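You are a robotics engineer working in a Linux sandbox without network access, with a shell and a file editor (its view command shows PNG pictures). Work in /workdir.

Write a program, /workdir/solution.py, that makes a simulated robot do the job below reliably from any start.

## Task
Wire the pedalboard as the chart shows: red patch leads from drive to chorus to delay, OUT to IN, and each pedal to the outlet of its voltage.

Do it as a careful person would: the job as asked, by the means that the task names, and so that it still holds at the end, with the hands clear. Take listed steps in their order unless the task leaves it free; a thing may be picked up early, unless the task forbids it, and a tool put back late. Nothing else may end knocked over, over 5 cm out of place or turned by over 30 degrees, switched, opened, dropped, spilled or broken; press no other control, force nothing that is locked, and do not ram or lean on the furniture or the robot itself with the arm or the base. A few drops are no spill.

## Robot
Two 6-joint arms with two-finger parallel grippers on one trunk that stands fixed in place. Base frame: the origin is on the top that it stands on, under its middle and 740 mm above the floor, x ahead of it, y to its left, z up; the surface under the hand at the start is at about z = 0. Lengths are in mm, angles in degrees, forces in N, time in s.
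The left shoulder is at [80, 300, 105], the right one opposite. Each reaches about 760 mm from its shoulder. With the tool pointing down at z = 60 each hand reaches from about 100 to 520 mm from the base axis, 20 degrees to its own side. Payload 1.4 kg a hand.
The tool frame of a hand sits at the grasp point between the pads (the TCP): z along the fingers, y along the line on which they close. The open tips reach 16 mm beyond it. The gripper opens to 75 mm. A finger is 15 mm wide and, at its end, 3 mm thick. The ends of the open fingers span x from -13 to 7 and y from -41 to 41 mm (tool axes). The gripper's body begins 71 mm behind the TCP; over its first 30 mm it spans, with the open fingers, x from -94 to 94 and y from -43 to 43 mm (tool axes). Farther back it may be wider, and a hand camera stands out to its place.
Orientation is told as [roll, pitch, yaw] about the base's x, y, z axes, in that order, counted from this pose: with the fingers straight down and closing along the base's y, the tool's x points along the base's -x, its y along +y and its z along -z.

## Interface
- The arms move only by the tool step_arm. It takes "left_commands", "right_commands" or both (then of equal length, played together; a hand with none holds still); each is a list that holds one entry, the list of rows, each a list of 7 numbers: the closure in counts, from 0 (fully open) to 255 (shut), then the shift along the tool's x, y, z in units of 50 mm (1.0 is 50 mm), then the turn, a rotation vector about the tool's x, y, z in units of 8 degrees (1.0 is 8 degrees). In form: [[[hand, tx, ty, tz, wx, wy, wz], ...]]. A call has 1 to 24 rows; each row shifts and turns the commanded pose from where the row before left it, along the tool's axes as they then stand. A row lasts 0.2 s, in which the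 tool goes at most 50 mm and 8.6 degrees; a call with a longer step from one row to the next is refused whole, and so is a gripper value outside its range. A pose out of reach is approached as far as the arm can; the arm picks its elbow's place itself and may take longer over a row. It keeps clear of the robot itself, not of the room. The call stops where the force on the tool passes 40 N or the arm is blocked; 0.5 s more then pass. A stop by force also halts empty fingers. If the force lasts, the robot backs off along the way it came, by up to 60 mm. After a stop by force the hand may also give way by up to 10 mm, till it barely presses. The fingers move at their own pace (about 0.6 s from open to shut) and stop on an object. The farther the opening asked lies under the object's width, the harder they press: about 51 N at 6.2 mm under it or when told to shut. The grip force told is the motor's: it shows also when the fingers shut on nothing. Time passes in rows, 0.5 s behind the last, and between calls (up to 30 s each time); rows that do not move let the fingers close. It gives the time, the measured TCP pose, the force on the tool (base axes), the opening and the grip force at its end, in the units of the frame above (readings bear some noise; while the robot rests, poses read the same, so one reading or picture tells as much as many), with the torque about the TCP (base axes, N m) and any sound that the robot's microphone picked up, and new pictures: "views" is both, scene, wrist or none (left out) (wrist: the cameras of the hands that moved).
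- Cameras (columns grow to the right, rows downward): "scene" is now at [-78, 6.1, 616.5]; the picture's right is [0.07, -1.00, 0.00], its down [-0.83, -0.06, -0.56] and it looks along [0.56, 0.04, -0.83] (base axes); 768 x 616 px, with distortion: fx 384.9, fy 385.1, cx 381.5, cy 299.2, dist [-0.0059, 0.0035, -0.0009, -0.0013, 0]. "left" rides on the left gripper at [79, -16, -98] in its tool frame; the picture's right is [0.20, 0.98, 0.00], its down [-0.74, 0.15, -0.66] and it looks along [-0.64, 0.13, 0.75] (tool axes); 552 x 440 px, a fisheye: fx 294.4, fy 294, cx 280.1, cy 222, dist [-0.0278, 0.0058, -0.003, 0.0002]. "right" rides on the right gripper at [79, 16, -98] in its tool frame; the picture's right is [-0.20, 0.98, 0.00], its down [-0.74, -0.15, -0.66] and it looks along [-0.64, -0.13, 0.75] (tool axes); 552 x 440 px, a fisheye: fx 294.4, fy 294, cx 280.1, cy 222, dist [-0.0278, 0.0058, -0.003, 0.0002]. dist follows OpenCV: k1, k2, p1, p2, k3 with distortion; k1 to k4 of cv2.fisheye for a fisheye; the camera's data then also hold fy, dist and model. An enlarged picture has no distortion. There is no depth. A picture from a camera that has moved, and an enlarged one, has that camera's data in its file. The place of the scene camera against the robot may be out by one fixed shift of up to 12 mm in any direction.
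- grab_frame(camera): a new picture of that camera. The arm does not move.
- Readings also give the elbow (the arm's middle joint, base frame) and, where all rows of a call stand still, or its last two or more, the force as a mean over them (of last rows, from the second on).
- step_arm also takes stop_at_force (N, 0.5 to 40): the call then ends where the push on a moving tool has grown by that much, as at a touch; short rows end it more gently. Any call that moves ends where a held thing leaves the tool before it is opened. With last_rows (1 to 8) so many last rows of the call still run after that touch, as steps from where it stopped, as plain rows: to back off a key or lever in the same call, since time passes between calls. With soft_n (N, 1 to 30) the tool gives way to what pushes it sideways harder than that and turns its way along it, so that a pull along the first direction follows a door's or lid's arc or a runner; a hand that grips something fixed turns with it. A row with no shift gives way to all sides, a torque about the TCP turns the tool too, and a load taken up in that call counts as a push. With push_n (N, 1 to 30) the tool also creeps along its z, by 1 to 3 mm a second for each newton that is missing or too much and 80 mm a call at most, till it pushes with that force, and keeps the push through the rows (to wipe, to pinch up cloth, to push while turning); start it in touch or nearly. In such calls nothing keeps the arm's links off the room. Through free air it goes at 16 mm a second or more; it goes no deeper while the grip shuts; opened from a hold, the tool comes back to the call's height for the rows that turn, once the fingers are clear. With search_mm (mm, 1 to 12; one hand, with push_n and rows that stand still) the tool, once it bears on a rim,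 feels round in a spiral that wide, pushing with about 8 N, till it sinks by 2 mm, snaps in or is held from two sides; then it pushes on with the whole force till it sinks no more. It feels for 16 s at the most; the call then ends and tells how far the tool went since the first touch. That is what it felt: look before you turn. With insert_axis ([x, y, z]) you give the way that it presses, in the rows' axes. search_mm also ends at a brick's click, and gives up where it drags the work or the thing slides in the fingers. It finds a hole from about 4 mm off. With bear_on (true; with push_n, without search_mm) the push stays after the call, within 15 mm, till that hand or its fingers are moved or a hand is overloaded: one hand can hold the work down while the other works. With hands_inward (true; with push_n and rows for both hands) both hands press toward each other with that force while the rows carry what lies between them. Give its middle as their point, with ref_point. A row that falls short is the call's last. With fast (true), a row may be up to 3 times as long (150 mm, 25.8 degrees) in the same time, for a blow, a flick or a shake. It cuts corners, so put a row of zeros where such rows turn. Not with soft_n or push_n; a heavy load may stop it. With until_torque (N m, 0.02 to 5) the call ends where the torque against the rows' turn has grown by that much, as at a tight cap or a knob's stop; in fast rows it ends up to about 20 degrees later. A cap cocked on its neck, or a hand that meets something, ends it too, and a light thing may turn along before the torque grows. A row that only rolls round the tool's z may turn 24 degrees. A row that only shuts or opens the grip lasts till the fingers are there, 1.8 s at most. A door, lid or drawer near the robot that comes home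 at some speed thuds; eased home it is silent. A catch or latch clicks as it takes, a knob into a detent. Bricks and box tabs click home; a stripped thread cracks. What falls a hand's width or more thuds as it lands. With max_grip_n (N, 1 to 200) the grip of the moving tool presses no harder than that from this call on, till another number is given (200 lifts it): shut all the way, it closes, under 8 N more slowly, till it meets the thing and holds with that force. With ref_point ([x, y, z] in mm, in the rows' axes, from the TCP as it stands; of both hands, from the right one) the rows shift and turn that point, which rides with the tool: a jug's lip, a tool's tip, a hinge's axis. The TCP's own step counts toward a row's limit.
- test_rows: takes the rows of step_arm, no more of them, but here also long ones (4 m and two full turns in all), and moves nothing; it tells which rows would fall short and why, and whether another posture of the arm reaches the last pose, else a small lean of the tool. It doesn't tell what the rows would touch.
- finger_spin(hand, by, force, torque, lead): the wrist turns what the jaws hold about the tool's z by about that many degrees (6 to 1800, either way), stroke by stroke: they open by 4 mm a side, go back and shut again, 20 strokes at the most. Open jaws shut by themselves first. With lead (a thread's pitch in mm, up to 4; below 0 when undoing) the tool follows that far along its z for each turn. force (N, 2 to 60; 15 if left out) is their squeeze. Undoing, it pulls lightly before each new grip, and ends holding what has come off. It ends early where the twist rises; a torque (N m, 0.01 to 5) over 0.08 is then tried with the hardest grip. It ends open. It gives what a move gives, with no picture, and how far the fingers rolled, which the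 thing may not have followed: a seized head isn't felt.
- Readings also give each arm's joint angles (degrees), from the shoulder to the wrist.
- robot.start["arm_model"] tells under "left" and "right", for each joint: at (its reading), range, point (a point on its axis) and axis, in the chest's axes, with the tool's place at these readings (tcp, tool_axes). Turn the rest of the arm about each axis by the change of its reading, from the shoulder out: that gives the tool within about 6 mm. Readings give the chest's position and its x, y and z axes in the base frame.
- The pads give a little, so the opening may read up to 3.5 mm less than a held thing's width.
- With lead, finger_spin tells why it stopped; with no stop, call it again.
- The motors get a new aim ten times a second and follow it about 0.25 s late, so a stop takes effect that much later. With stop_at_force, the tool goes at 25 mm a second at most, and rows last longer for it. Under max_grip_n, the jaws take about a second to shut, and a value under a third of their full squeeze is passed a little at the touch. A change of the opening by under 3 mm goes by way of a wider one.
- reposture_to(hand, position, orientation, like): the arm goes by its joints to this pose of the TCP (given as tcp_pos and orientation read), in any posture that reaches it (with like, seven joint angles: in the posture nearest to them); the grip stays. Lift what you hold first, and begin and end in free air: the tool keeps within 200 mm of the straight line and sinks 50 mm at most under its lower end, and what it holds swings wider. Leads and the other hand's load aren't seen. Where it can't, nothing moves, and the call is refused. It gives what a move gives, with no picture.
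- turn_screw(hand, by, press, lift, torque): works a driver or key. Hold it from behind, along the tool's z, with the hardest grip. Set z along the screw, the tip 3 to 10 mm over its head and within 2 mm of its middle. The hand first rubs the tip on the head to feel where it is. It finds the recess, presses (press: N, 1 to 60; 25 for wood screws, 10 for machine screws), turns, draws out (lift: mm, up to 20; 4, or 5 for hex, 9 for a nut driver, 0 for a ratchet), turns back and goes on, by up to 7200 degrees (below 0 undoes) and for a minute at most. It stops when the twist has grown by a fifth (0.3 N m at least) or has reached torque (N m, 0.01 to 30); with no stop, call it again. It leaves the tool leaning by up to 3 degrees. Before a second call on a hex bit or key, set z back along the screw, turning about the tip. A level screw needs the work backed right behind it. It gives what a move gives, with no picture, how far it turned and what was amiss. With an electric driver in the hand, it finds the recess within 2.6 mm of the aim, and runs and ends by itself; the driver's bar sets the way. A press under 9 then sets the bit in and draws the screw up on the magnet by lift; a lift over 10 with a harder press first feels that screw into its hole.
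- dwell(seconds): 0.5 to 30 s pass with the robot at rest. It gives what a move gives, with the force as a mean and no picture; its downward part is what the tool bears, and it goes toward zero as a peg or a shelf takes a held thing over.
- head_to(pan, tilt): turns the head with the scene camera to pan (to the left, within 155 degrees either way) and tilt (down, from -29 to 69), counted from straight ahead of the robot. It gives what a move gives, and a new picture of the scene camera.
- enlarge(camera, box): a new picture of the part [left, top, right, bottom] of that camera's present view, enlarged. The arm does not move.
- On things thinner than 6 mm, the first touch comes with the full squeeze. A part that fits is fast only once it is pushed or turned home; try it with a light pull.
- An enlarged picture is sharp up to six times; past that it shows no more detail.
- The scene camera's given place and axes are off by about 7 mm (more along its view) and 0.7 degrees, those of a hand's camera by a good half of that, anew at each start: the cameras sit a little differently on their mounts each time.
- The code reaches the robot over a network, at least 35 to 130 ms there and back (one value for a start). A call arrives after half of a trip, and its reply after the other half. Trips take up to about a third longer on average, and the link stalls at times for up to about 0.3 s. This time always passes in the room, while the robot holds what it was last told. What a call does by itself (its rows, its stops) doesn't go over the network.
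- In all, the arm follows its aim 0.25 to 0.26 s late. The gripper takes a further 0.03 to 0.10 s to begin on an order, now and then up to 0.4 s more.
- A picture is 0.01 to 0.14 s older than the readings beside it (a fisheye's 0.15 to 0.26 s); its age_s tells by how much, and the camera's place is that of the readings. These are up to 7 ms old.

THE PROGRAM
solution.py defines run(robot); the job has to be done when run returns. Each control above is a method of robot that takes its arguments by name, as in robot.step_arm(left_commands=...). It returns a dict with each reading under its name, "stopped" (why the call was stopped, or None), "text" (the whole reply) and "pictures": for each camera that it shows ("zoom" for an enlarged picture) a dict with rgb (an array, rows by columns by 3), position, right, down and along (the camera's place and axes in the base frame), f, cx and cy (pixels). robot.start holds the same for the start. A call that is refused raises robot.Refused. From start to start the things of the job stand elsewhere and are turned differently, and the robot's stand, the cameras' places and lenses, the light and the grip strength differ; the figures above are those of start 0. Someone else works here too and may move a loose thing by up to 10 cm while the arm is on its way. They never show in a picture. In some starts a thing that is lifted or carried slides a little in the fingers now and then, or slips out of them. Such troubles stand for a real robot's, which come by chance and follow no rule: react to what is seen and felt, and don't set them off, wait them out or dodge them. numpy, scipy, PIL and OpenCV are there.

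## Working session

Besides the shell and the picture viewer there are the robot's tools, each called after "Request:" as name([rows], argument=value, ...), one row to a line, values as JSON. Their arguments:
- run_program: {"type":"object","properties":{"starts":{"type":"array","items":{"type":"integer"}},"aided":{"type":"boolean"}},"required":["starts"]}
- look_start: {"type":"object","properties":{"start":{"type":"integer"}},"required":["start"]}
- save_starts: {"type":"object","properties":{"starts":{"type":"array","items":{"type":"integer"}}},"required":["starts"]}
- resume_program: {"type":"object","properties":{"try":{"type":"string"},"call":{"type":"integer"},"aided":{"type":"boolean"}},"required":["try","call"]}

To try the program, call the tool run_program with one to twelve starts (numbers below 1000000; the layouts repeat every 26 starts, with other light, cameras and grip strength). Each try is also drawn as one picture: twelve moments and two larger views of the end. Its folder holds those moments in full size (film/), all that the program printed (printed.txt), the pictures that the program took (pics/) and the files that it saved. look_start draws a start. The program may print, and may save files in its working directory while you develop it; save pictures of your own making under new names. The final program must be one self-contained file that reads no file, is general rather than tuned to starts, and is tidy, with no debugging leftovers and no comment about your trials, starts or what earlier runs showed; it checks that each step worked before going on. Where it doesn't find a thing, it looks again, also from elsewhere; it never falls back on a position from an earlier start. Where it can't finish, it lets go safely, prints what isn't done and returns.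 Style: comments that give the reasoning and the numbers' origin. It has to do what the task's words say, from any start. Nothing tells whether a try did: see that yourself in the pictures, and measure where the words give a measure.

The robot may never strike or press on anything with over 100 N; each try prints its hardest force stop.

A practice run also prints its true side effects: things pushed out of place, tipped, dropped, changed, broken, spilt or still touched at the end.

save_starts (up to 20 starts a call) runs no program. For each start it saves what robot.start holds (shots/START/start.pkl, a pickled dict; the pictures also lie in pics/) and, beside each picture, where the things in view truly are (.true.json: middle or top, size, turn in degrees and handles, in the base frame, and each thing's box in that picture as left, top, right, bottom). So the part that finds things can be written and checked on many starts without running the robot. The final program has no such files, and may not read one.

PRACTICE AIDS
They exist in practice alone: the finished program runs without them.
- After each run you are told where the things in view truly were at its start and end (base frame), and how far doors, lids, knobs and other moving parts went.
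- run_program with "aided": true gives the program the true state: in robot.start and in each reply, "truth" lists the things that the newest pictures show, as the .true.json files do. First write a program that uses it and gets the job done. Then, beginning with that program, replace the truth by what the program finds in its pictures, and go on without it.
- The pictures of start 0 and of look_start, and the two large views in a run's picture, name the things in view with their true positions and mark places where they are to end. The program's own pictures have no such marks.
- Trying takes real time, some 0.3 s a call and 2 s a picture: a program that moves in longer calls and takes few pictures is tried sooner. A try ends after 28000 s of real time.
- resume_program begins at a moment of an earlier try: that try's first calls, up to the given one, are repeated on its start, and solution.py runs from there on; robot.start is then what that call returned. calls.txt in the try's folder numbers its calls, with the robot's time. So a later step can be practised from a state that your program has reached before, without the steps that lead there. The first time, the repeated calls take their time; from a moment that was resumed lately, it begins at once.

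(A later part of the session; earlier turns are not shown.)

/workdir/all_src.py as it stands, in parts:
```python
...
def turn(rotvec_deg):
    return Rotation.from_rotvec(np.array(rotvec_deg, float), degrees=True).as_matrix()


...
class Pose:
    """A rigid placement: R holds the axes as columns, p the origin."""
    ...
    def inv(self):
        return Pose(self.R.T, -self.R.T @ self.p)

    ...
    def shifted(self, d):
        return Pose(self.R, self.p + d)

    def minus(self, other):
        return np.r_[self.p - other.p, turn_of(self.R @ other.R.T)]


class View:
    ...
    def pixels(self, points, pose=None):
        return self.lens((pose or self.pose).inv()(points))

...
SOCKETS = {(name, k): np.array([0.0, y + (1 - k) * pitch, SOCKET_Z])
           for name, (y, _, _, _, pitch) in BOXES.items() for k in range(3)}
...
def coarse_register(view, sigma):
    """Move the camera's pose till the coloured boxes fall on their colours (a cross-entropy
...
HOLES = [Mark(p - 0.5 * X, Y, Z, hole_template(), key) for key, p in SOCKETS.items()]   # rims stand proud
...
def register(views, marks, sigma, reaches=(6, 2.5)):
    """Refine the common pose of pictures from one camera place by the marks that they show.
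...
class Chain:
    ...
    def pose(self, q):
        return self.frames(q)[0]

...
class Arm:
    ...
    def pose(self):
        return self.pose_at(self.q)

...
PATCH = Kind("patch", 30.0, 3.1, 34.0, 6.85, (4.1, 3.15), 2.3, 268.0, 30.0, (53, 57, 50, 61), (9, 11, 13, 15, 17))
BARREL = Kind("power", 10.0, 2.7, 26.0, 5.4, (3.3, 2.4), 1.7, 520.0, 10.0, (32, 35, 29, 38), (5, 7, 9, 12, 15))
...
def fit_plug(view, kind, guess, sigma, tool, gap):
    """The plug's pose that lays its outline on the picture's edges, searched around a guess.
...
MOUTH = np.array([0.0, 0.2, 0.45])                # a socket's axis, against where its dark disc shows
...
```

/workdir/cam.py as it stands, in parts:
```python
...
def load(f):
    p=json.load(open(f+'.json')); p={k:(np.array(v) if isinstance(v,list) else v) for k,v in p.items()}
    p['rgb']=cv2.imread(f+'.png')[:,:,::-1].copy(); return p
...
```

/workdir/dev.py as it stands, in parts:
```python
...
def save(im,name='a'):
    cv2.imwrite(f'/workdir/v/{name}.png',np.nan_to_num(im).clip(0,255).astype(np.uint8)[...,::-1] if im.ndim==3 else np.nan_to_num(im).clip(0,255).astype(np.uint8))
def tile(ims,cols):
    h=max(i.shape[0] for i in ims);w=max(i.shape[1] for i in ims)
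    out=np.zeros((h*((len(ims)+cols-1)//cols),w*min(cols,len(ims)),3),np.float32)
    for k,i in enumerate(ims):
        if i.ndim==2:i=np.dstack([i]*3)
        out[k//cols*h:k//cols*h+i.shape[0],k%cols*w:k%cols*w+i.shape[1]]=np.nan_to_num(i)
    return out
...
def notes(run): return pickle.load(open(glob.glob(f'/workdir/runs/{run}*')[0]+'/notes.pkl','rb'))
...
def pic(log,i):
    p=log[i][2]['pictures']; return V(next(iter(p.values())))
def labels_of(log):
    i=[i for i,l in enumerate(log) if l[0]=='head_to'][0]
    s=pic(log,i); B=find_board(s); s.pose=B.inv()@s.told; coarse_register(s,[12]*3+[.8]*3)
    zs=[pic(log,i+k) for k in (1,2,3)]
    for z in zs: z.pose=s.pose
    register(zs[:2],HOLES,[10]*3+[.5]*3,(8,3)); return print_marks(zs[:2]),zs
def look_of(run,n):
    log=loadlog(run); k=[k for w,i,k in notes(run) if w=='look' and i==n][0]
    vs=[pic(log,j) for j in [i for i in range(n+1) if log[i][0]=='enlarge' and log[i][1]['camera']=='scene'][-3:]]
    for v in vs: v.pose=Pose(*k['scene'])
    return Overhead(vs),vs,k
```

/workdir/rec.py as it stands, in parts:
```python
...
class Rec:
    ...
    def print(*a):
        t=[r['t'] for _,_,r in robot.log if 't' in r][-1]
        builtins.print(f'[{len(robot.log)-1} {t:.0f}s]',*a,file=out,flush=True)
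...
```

View /workdir/v/a.png

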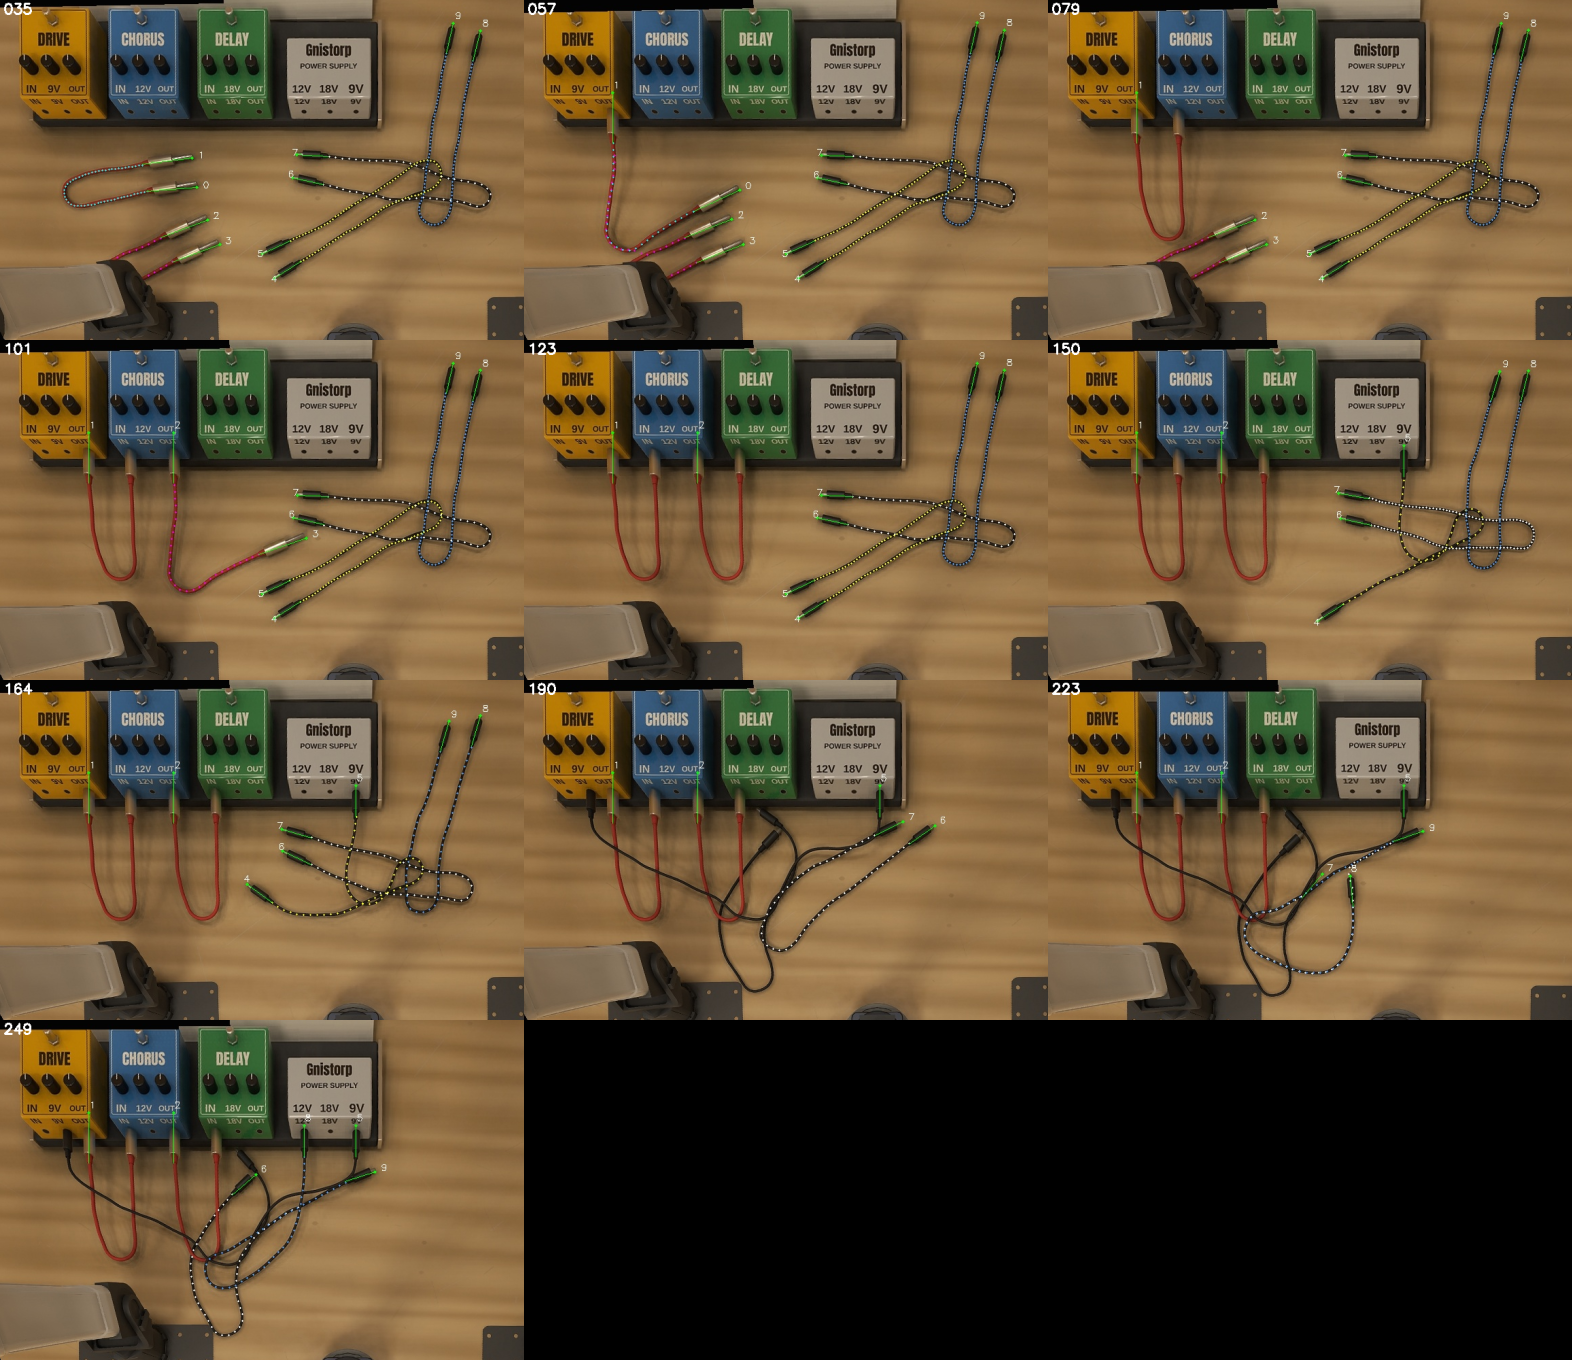

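```bash
cd /workdir; ls -l --time-style=full-iso runs/014_start34/{solution.py,top_035.jpg,out.txt} runs/012_start{26,27,28,29,30,37}/{solution.py,log.pkl} | awk '{print $7,$9}'; sed -n 1,75p runs/014_start34/out.txt | cut -c1-170; df -h /workdir | tail -1; du -sh runs/014_start34; nproc; free -g
```

```text
19:20:23.182701548 runs/012_start26/log.pkl
19:19:56.777020471 runs/012_start26/solution.py
19:20:58.351924623 runs/012_start27/log.pkl
19:20:31.573942739 runs/012_start27/solution.py
19:20:58.339754574 runs/012_start28/log.pkl
19:20:32.438409618 runs/012_start28/solution.py
19:21:30.812746141 runs/012_start29/log.pkl
19:21:08.638724270 runs/012_start29/solution.py
19:21:19.865636510 runs/012_start30/log.pkl
19:20:53.576749217 runs/012_start30/solution.py
19:21:01.421879358 runs/012_start37/log.pkl
19:20:34.393583356 runs/012_start37/solution.py
20:19:02.964229530 runs/014_start34/out.txt
20:08:51.183638750 runs/014_start34/solution.py
20:09:47.667576441 runs/014_start34/top_035.jpg
[8 12s]    sight left 17 [-2.9  2.7 -4.7 -1.1 -0.3  2. ]
[9 12s]    tips None
[11 15s]    sight left 19 [-2.1  1.8 -0.2 -0.2 -0.4 -0.2]
[12 15s]    tips None
[14 18s]    sight left 7 [ 2.2  0.3 -0.7  0.1 -0.2  0.1]
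[15 18s]    tips [-3.3  3.7 -1.8]
[15 18s]    errors [-0.3 -0.2  0.3 -0.7 -0.1  1.8 -2.7 10.9 -1.6]
[18 23s]    sight right 0 [-20.5   1.6 -17.7  -0.8   3.9   4.9]
[19 23s]    tips [ 6.9  0.3 -2.4]
[21 27s]    sight right 0 [  5.2 -14.2 -12.5  -3.2   1.3   2.6]
[22 27s]    tips [ 6.9  0.3 -2.3]
[24 31s]    sight right 5 [16.9  5.7 -5.1 -3.7  0.   0.2]
[25 31s]    tips [ 6.9  0.3 -2.3]
[27 33s]    sight right 9 [18.2  0.8 -7.2 -4.1 -0.3  0.2]
[28 33s]    tips [ 6.9  0.3 -2.3]
[30 36s]    sight right 0 [0. 0. 0. 0. 0. 0.]
[31 36s]    tips [ 6.9  0.3 -2.3]
[33 38s]    sight right 0 [0. 0. 0. 0. 0. 0.]
[34 38s]    tips [ 6.9  0.3 -2.3]
[34 38s]    errors [-0.2  1.1  0.6  1.5  1.7 -1.   9.2  7.  -0.4]
[35 42s] look base [-346.5 -217.3] 0.5 [0.98, 0.97, 1.01, 0.99, 1.0, 1.0, 1.0, 1.0, 1.0, 1.0]
[35 42s] STEP 1 [-47.5  74.3] -83 ('drive', 2) left cost 1.3 pitch 20 reverse False direct
[37 47s]    fit 0.57 [-0.2 -3.4 -2.9] [-0.   0.7  1.7]
[38 49s]    down [-2.5 -0.3  0.4  0.   0.7  0.1] [-0.7  2.4  5.8]
[40 52s]    gap 12.8
[42 57s]    fit 0.55 [ 1.6  0.1 -0.8] [-0.  -0.3 -0.5]
[43 57s]    sight left 11 [ 3.   0.6  1.  -1.1 -0.5 -0.5]
[43 57s]    tip [-15.   -2.8   0.   -1.1  -0.6  -0.8] [-0.3 -0.8  1.5] 12.8
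[44 59s]    before [-5.4 -1.1 -1.5]
[45 61s]    entered [ 6.1 -0.9  0.4]
[46 65s]    pushed 9 [25.3 -1.6  0.2] [-18.7  -0.1  -0.4]  None
[48 66s]    sight left 11 [-1.6 -0.5  1.4 -0.8 -0.4 -0.1]
[48 66s]    tip [19.9  0.1 -0.   0.1  0.1  0. ] [ 4.5  0.1 -0.2] 12.8
[49 69s]    pushed 11 [33.8 -1.2  1. ] [-18.7  -1.5  -1. ] snap None
[51 71s]    sight left 10 [-1.6 -0.1  1.5 -0.9 -0.5 -0.1]
[51 71s]    tip [30.3  0.1  0.1 -0.4 -0.3 -0.3] [ 5.5 -0.3 -0.3] 12.8
[57 76s] look base [-346.5 -217.4] 0.5 [1.01, None, 1.01, 0.96, 1.0, 1.0, 1.0, 1.0, 1.0, 1.0]
[57 76s] STEP 0 [-108.8   35.9] -65 ('chorus', 0) left cost 1.1 pitch 20 reverse False direct
[59 84s]    fit 0.57 [-0.6 -0.2 -2.1] [0.  0.5 3.3]
[60 86s]    down [-2.2  2.1 -0.1  0.2  0.8  0. ] [0.8 1.1 6.4]
[62 89s]    gap 12.4
[64 93s]    fit 0.57 [ 1.4 -0.1 -0.5] [-0.  -0.6 -0.2]
[65 93s]    sight left 13 [-1.  -0.7  0.7 -0.8 -0.6 -0.2]
[65 93s]    tip [-17.6  -1.7   2.3  -0.6  -1.1  -0.6] [ 0.2 -0.9  1.4] 12.4
[66 95s]    before [-2.9  0.1  0. ]
[67 97s]    entered [ 8.1 -1.6  0.7]
[68 100s]    pushed 9 [23.  -1.2 -0.3] [-19.    1.    0.2]  None
[70 102s]    sight left 15 [-0.8 -0.1  1.6 -0.7 -0.2  0. ]
[70 102s]    tip [19.5  0.1 -0.6 -0.3  0.7  0.2] [ 6.5  0.5 -0.8] 12.4
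[71 105s]    pushed 11 [32.  -0.5  0.4] [-21.5   0.1  -0.5] snap None
[73 107s]    sight left 14 [-1.   0.3  1.9 -0.7 -0.2  0.1]
[73 107s]    tip [28.5  0.1 -0.4 -0.1 -0.  -0.1] [ 6.  -0.6  1.5] 12.4
[79 111s] look base [-346.5 -217.4] 0.5 [None, None, 1.01, 0.96, 1.0, 1.0, 1.0, 1.0, 1.0, 1.0]
[79 111s] STEP 2 [-149.5   49.7] -70 ('chorus', 2) left cost 2.6 pitch 20 reverse False direct
[81 119s]    fit 0.54 [-1.   0.2 -1.8] [0.  0.5 4. ]
[82 122s]    down [-2.5  0.5  0.1 -0.   0.8  0.3] [-0.3  0.8  5.7]
[84 124s]    gap 12.5
[86 130s]    fit 0.65 [ 0.5  0.1 -0.7] [ 0.  -0.3 -0.4]
[87 130s]    sight left 15 [-0.5 -0.4  1.5 -0.2 -0.1 -0. ]
[87 130s]    tip [-17.9  -0.5   1.2  -0.3  -0.4  -0.3] [ 0.6 -1.5  1.5] 12.5
[88 132s]    before [-4.2 -1.7  0.5]
[89 134s]    entered [9.9 0.  1.2]
[90 137s]    pushed 9 [22.6  0.7 -0.3] [-18.5  -0.1   1.6]  None
[92 139s]    sight left 14 [ 0.2  0.9  1.3 -0.4  0.   0.1]
[92 139s]    tip [19.5 -0.  -1.  -0.6  0.4 -0.1] [ 7.  -0.  -0.8] 12.5
[93 142s]    pushed 11 [33.3  1.7 -0.1] [-18.7   0.9  -1.4] snap None
[95 144s]    sight left 14 [ 0.2  1.2  1.6 -0.4  0.1  0. ]
[95 144s]    tip [29.8  0.  -0.7  0.1  0.3  0.1] [ 6.1 -1.4 -1.1] 12.5
[101 148s] look base [-346.5 -217.4] 0.5 [None, None, None, 0.98, 1.0, 1.0, 1.0, 1.0, 1.0, 1.0]
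[101 148s] STEP 3 [-116.3  -95.9] -71 ('delay', 0) left cost 0.0 pitch 20 reverse False direct
[103 158s]    fit 0.55 [-0.2 -3.3 -0.5] [-0.  -0.4  4.2]
[104 160s]    down [-1.6  1.3 -0.   0.4  0.4 -0.1] [ 0.  -0.1  5.1]
[106 162s]    gap 12.6
[108 167s]    fit 0.59 [ 1.1  0.  -1. ] [ 0.  -2.2 -0.8]
[109 167s]    sight left 16 [ 0.2  0.3  1.  -0.   0.1 -0.3]
/dev/vda        252G  2.1G   80G   3% /
45M	runs/014_start34
2
               total        used        free      shared  buff/cache   available
Mem:               3           0           3           0           0           3
Swap:              0           0           0
```

```bash
cd /workdir; cat > t9.py <<'E'
from dev import *
run='014_start34'; log=loadlog(run); labels,zs=labels_of(log); base=Pose(*notes(run)[0][2]['base'])
ims=[]
for i in (18,21,24,27,30,33):
    v=pic(log,i); v.pose=base@v.told; im=v.rgb.copy()
    P=np.array([m.centre for m in HOLES+labels])
    for p in v.pixels(P): cv2.circle(im,tuple(int(x) for x in p),1,(255,0,0),-1)
    a=coarse_register(v,[15,15,15,3,3,3])
    for p in v.pixels(P): cv2.circle(im,tuple(int(x) for x in p),1,(0,255,0),-1)
    f=register([v],HOLES+labels,[5,5,5,2,2,2]); print(i,a,len(f),v.pose.minus(base@v.told))
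    ims.append(im[:300])
save(tile(ims,3))
E
python t9.py
```

```text
18 0.11615303437683894 0 [-22.7    5.11 -17.38  -1.46   4.57   7.74]
21 0.21560353387173958 0 [  3.83 -15.26 -12.78  -3.18   1.09   2.57]
24 0.43006708633987517 5 [17.3   5.63 -4.08 -3.66  0.29  0.3 ]
27 0.5528556830171578 9 [18.55  0.88 -6.98 -4.12 -0.23  0.28]
30 0.19940102639826435 0 [  2.56  -4.38 -10.92  -2.12   1.41  -0.16]
33 0.32618335026171796 5 [16.26  9.21 -0.63 -3.37  1.33  0.65]
```

View /workdir/v/a.png

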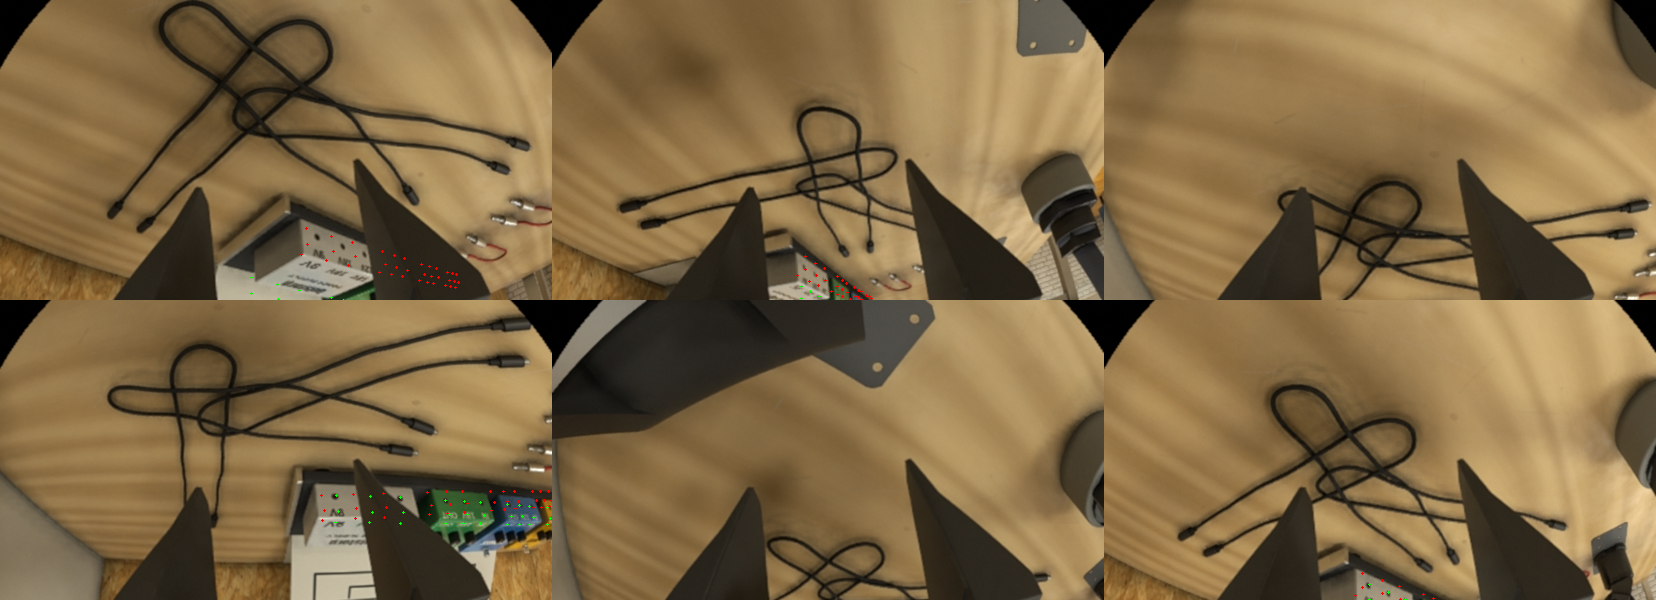

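```bash
cd /workdir; cat > t10.py <<'E'
from dev import *
import time
for run,n in (('014_start34',249),('014_start27',248)):
    o,vs,k=look_of(run,n)
    for s,sock in enumerate(k['sockets']):
        if sock:
            kind=PATCH if s<4 else BARREL; g=Pose(p=SOCKETS[sock]+MOUTH+kind.home*X)
            v=vs[0] if SOCKETS[sock][1]>-70 else vs[1]
            t=time.time(); p,st=fit_plug(v,kind,g,[5,.5,.5,1,1],Pose(p=[0,0,-1000]),0); print(sock,round(st,2),p.minus(g),round(time.time()-t,1))
    g=Pose(p=SOCKETS[('delay',1)]+MOUTH+10*X); p,st=fit_plug(vs[0],BARREL,g,[5,.5,.5,1,1],Pose(p=[0,0,-1000]),0); print('none',round(st,2),p.minus(g))
for n in range(26):
    T=json.load(open(f'shots/{n}/pics/000_scene.true.json'))['things']
    b=[t for t in T if t['name']=='pedalboard'][0]; B=Pose(turn((b['yaw']%180-90)*Z),b['centre'][:2]+[0]); B=B.shifted(-67*B.R[:,0]).inv()
    print(n,b['centre'][:2],' '.join('%s(%d,%d)'%(t['name'][0],*B(t['centre'])[:2]) for t in T if 'plug' in t['name']))
E
python t10.py
```

```text
('chorus', 0) 0.19 [-1.13  0.05 -0.06  0.   -0.13  0.45] 0.3
('drive', 2) 0.22 [ 0.18 -0.2  -0.06  0.   -0.26  0.27] 0.3
('chorus', 2) 0.22 [-0.28 -0.61 -0.11  0.   -0.22  0.02] 0.3
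('delay', 0) 0.21 [-0.51  0.16 -0.33  0.    0.42  0.52] 0.3
('drive', 1) 0.3 [-0.63  0.07 -0.23  0.   -0.03  0.89] 0.3
('supply', 2) 0.32 [-1.78 -0.08  0.03  0.   -0.03 -1.01] 0.3
('supply', 0) 0.36 [-0.34 -0.22 -0.45  0.    1.08  0.11] 0.3
none 0.14 [-8.72 -0.15 -0.15  0.    0.34 -0.48]
('chorus', 2) 0.23 [-0.13  1.35  0.13  0.   -0.06  1.39] 0.3
('drive', 2) 0.27 [-0.44 -0.21 -0.47  0.    0.46  0.32] 0.3
('chorus', 0) 0.24 [-0.17  0.44  0.1   0.   -0.17  0.71] 0.3
none 0.14 [-8.42 -0.25 -0.21  0.    0.26 -0.2 ]
0 [458.0, 83.0] p(-162,156) p(-196,135) p(-42,70) p(-82,71) b(-170,-78) b(-130,-84) b(-77,-72) b(-39,-60) b(206,-282) b(221,-319)
1 [463.0, -12.0] p(-173,123) p(-213,116) p(-44,176) p(-84,184) b(-171,-56) b(-131,-59) b(-83,-33) b(-44,-38) b(18,-287) b(20,-327)
2 [471.0, 3.0] p(-141,136) p(-173,111) p(-49,154) p(-89,152) b(-178,-57) b(-139,-49) b(-90,-42) b(-56,-21) b(13,-351) b(11,-391)
3 [465.0, 8.0] p(-126,202) p(-166,206) p(-134,93) p(-170,74) b(-169,-86) b(-130,-93) b(-68,-8) b(-28,-8) b(222,-247) b(206,-284)
4 [471.0, 3.0] p(-176,114) p(-214,102) p(-39,204) p(-78,202) b(-94,75) b(-54,73) b(-77,-19) b(-40,-4) b(61,-345) b(53,-384)
5 [471.0, 53.0] p(-167,74) p(-207,74) p(-46,124) p(-86,130) b(-186,-146) b(-149,-125) b(-74,-41) b(-34,-45) b(45,-315) b(21,-349)
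6 [463.0, 105.0] p(-184,144) p(-219,162) p(-59,208) p(-98,200) b(-97,108) b(-58,100) b(-83,-65) b(-45,-56) b(129,-319) b(153,-352)
7 [471.0, 103.0] p(-171,84) p(-211,85) p(-62,96) p(-98,79) b(-221,-13) b(-183,0) b(-104,-64) b(-71,-86) b(199,-266) b(184,-302)
8 [416.0, 204.0] p(-145,38) p(-182,21) p(-49,60) p(-87,55) b(-208,-112) b(-175,-96) b(-77,-143) b(-40,-149) b(130,-350) b(119,-391)
9 [415.0, 71.0] p(-114,105) p(-153,110) p(-36,106) p(-76,103) b(-172,-66) b(-133,-57) b(-84,-50) b(-50,-30) b(-24,-289) b(-41,-327)
10 [413.0, 60.0] p(-121,217) p(-160,214) p(-35,169) p(-75,162) b(-156,-86) b(-116,-93) b(-134,24) b(-99,45) b(89,-325) b(102,-363)
11 [463.0, -3.0] p(-205,142) p(-231,158) p(-102,110) p(-135,110) b(-186,-38) b(-143,-42) b(-99,-16) b(-60,-22) b(204,-250) b(227,-283)
12 [471.0, 53.0] p(-161,147) p(-200,154) p(-43,157) p(-81,151) b(-173,-87) b(-130,-69) b(-136,49) b(-95,36) b(85,-330) b(107,-363)
13 [463.0, 43.0] p(-178,61) p(-216,74) p(-58,153) p(-97,162) b(-126,72) b(-88,59) b(-117,-119) b(-76,-120) b(107,-286) b(110,-326)
14 [462.0, 10.0] p(-215,41) p(-253,54) p(-63,156) p(-99,139) b(-181,-95) b(-142,-101) b(-112,22) b(-74,33) b(12,-361) b(12,-402)
15 [471.0, 3.0] p(-123,73) p(-163,72) p(-42,153) p(-81,162) b(-188,-20) b(-151,-6) b(-101,-120) b(-65,-102) b(185,-290) b(206,-324)
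16 [462.0, -11.0] p(-158,129) p(-192,108) p(-40,191) p(-80,199) b(-174,28) b(-136,36) b(-82,54) b(-42,65) b(38,-317) b(15,-351)
17 [409.0, 50.0] p(-130,147) p(-170,148) p(-43,138) p(-81,127) b(-179,-34) b(-141,-20) b(-102,30) b(-62,27) b(168,-307) b(165,-347)
18 [466.0, 127.0] p(-174,107) p(-209,88) p(-67,81) p(-104,97) b(-215,-9) b(-181,9) b(-109,-76) b(-71,-81) b(180,-314) b(168,-351)
19 [413.0, -24.0] p(-103,232) p(-143,233) p(-133,69) p(-173,64) b(-169,-29) b(-132,-15) b(-74,74) b(-40,52) b(152,-347) b(130,-380)
20 [461.0, -2.0] p(-125,227) p(-165,227) p(-71,101) p(-108,86) b(-165,-43) b(-123,-46) b(-90,-20) b(-51,-31) b(61,-294) b(75,-332)
21 [466.0, -7.0] p(-160,185) p(-193,161) p(-41,181) p(-80,173) b(-190,30) b(-150,21) b(-80,-11) b(-40,-13) b(77,-349) b(102,-380)
22 [460.0, 143.0] p(-122,150) p(-158,132) p(-33,154) p(-73,156) b(-203,3) b(-165,17) b(-95,51) b(-57,64) b(207,-288) b(192,-325)
23 [457.0, 74.0] p(-161,99) p(-197,82) p(-44,67) p(-82,79) b(-162,-72) b(-123,-80) b(-83,-77) b(-44,-69) b(62,-284) b(74,-323)
24 [460.0, 60.0] p(-136,161) p(-175,173) p(-52,119) p(-92,120) b(-72,42) b(-32,33) b(-117,-38) b(-80,-61) b(163,-288) b(151,-332)
25 [460.0, -6.0] p(-156,132) p(-195,139) p(-46,219) p(-85,208) b(-104,119) b(-65,127) b(-72,-7) b(-32,-7) b(7,-306) b(10,-346)
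```

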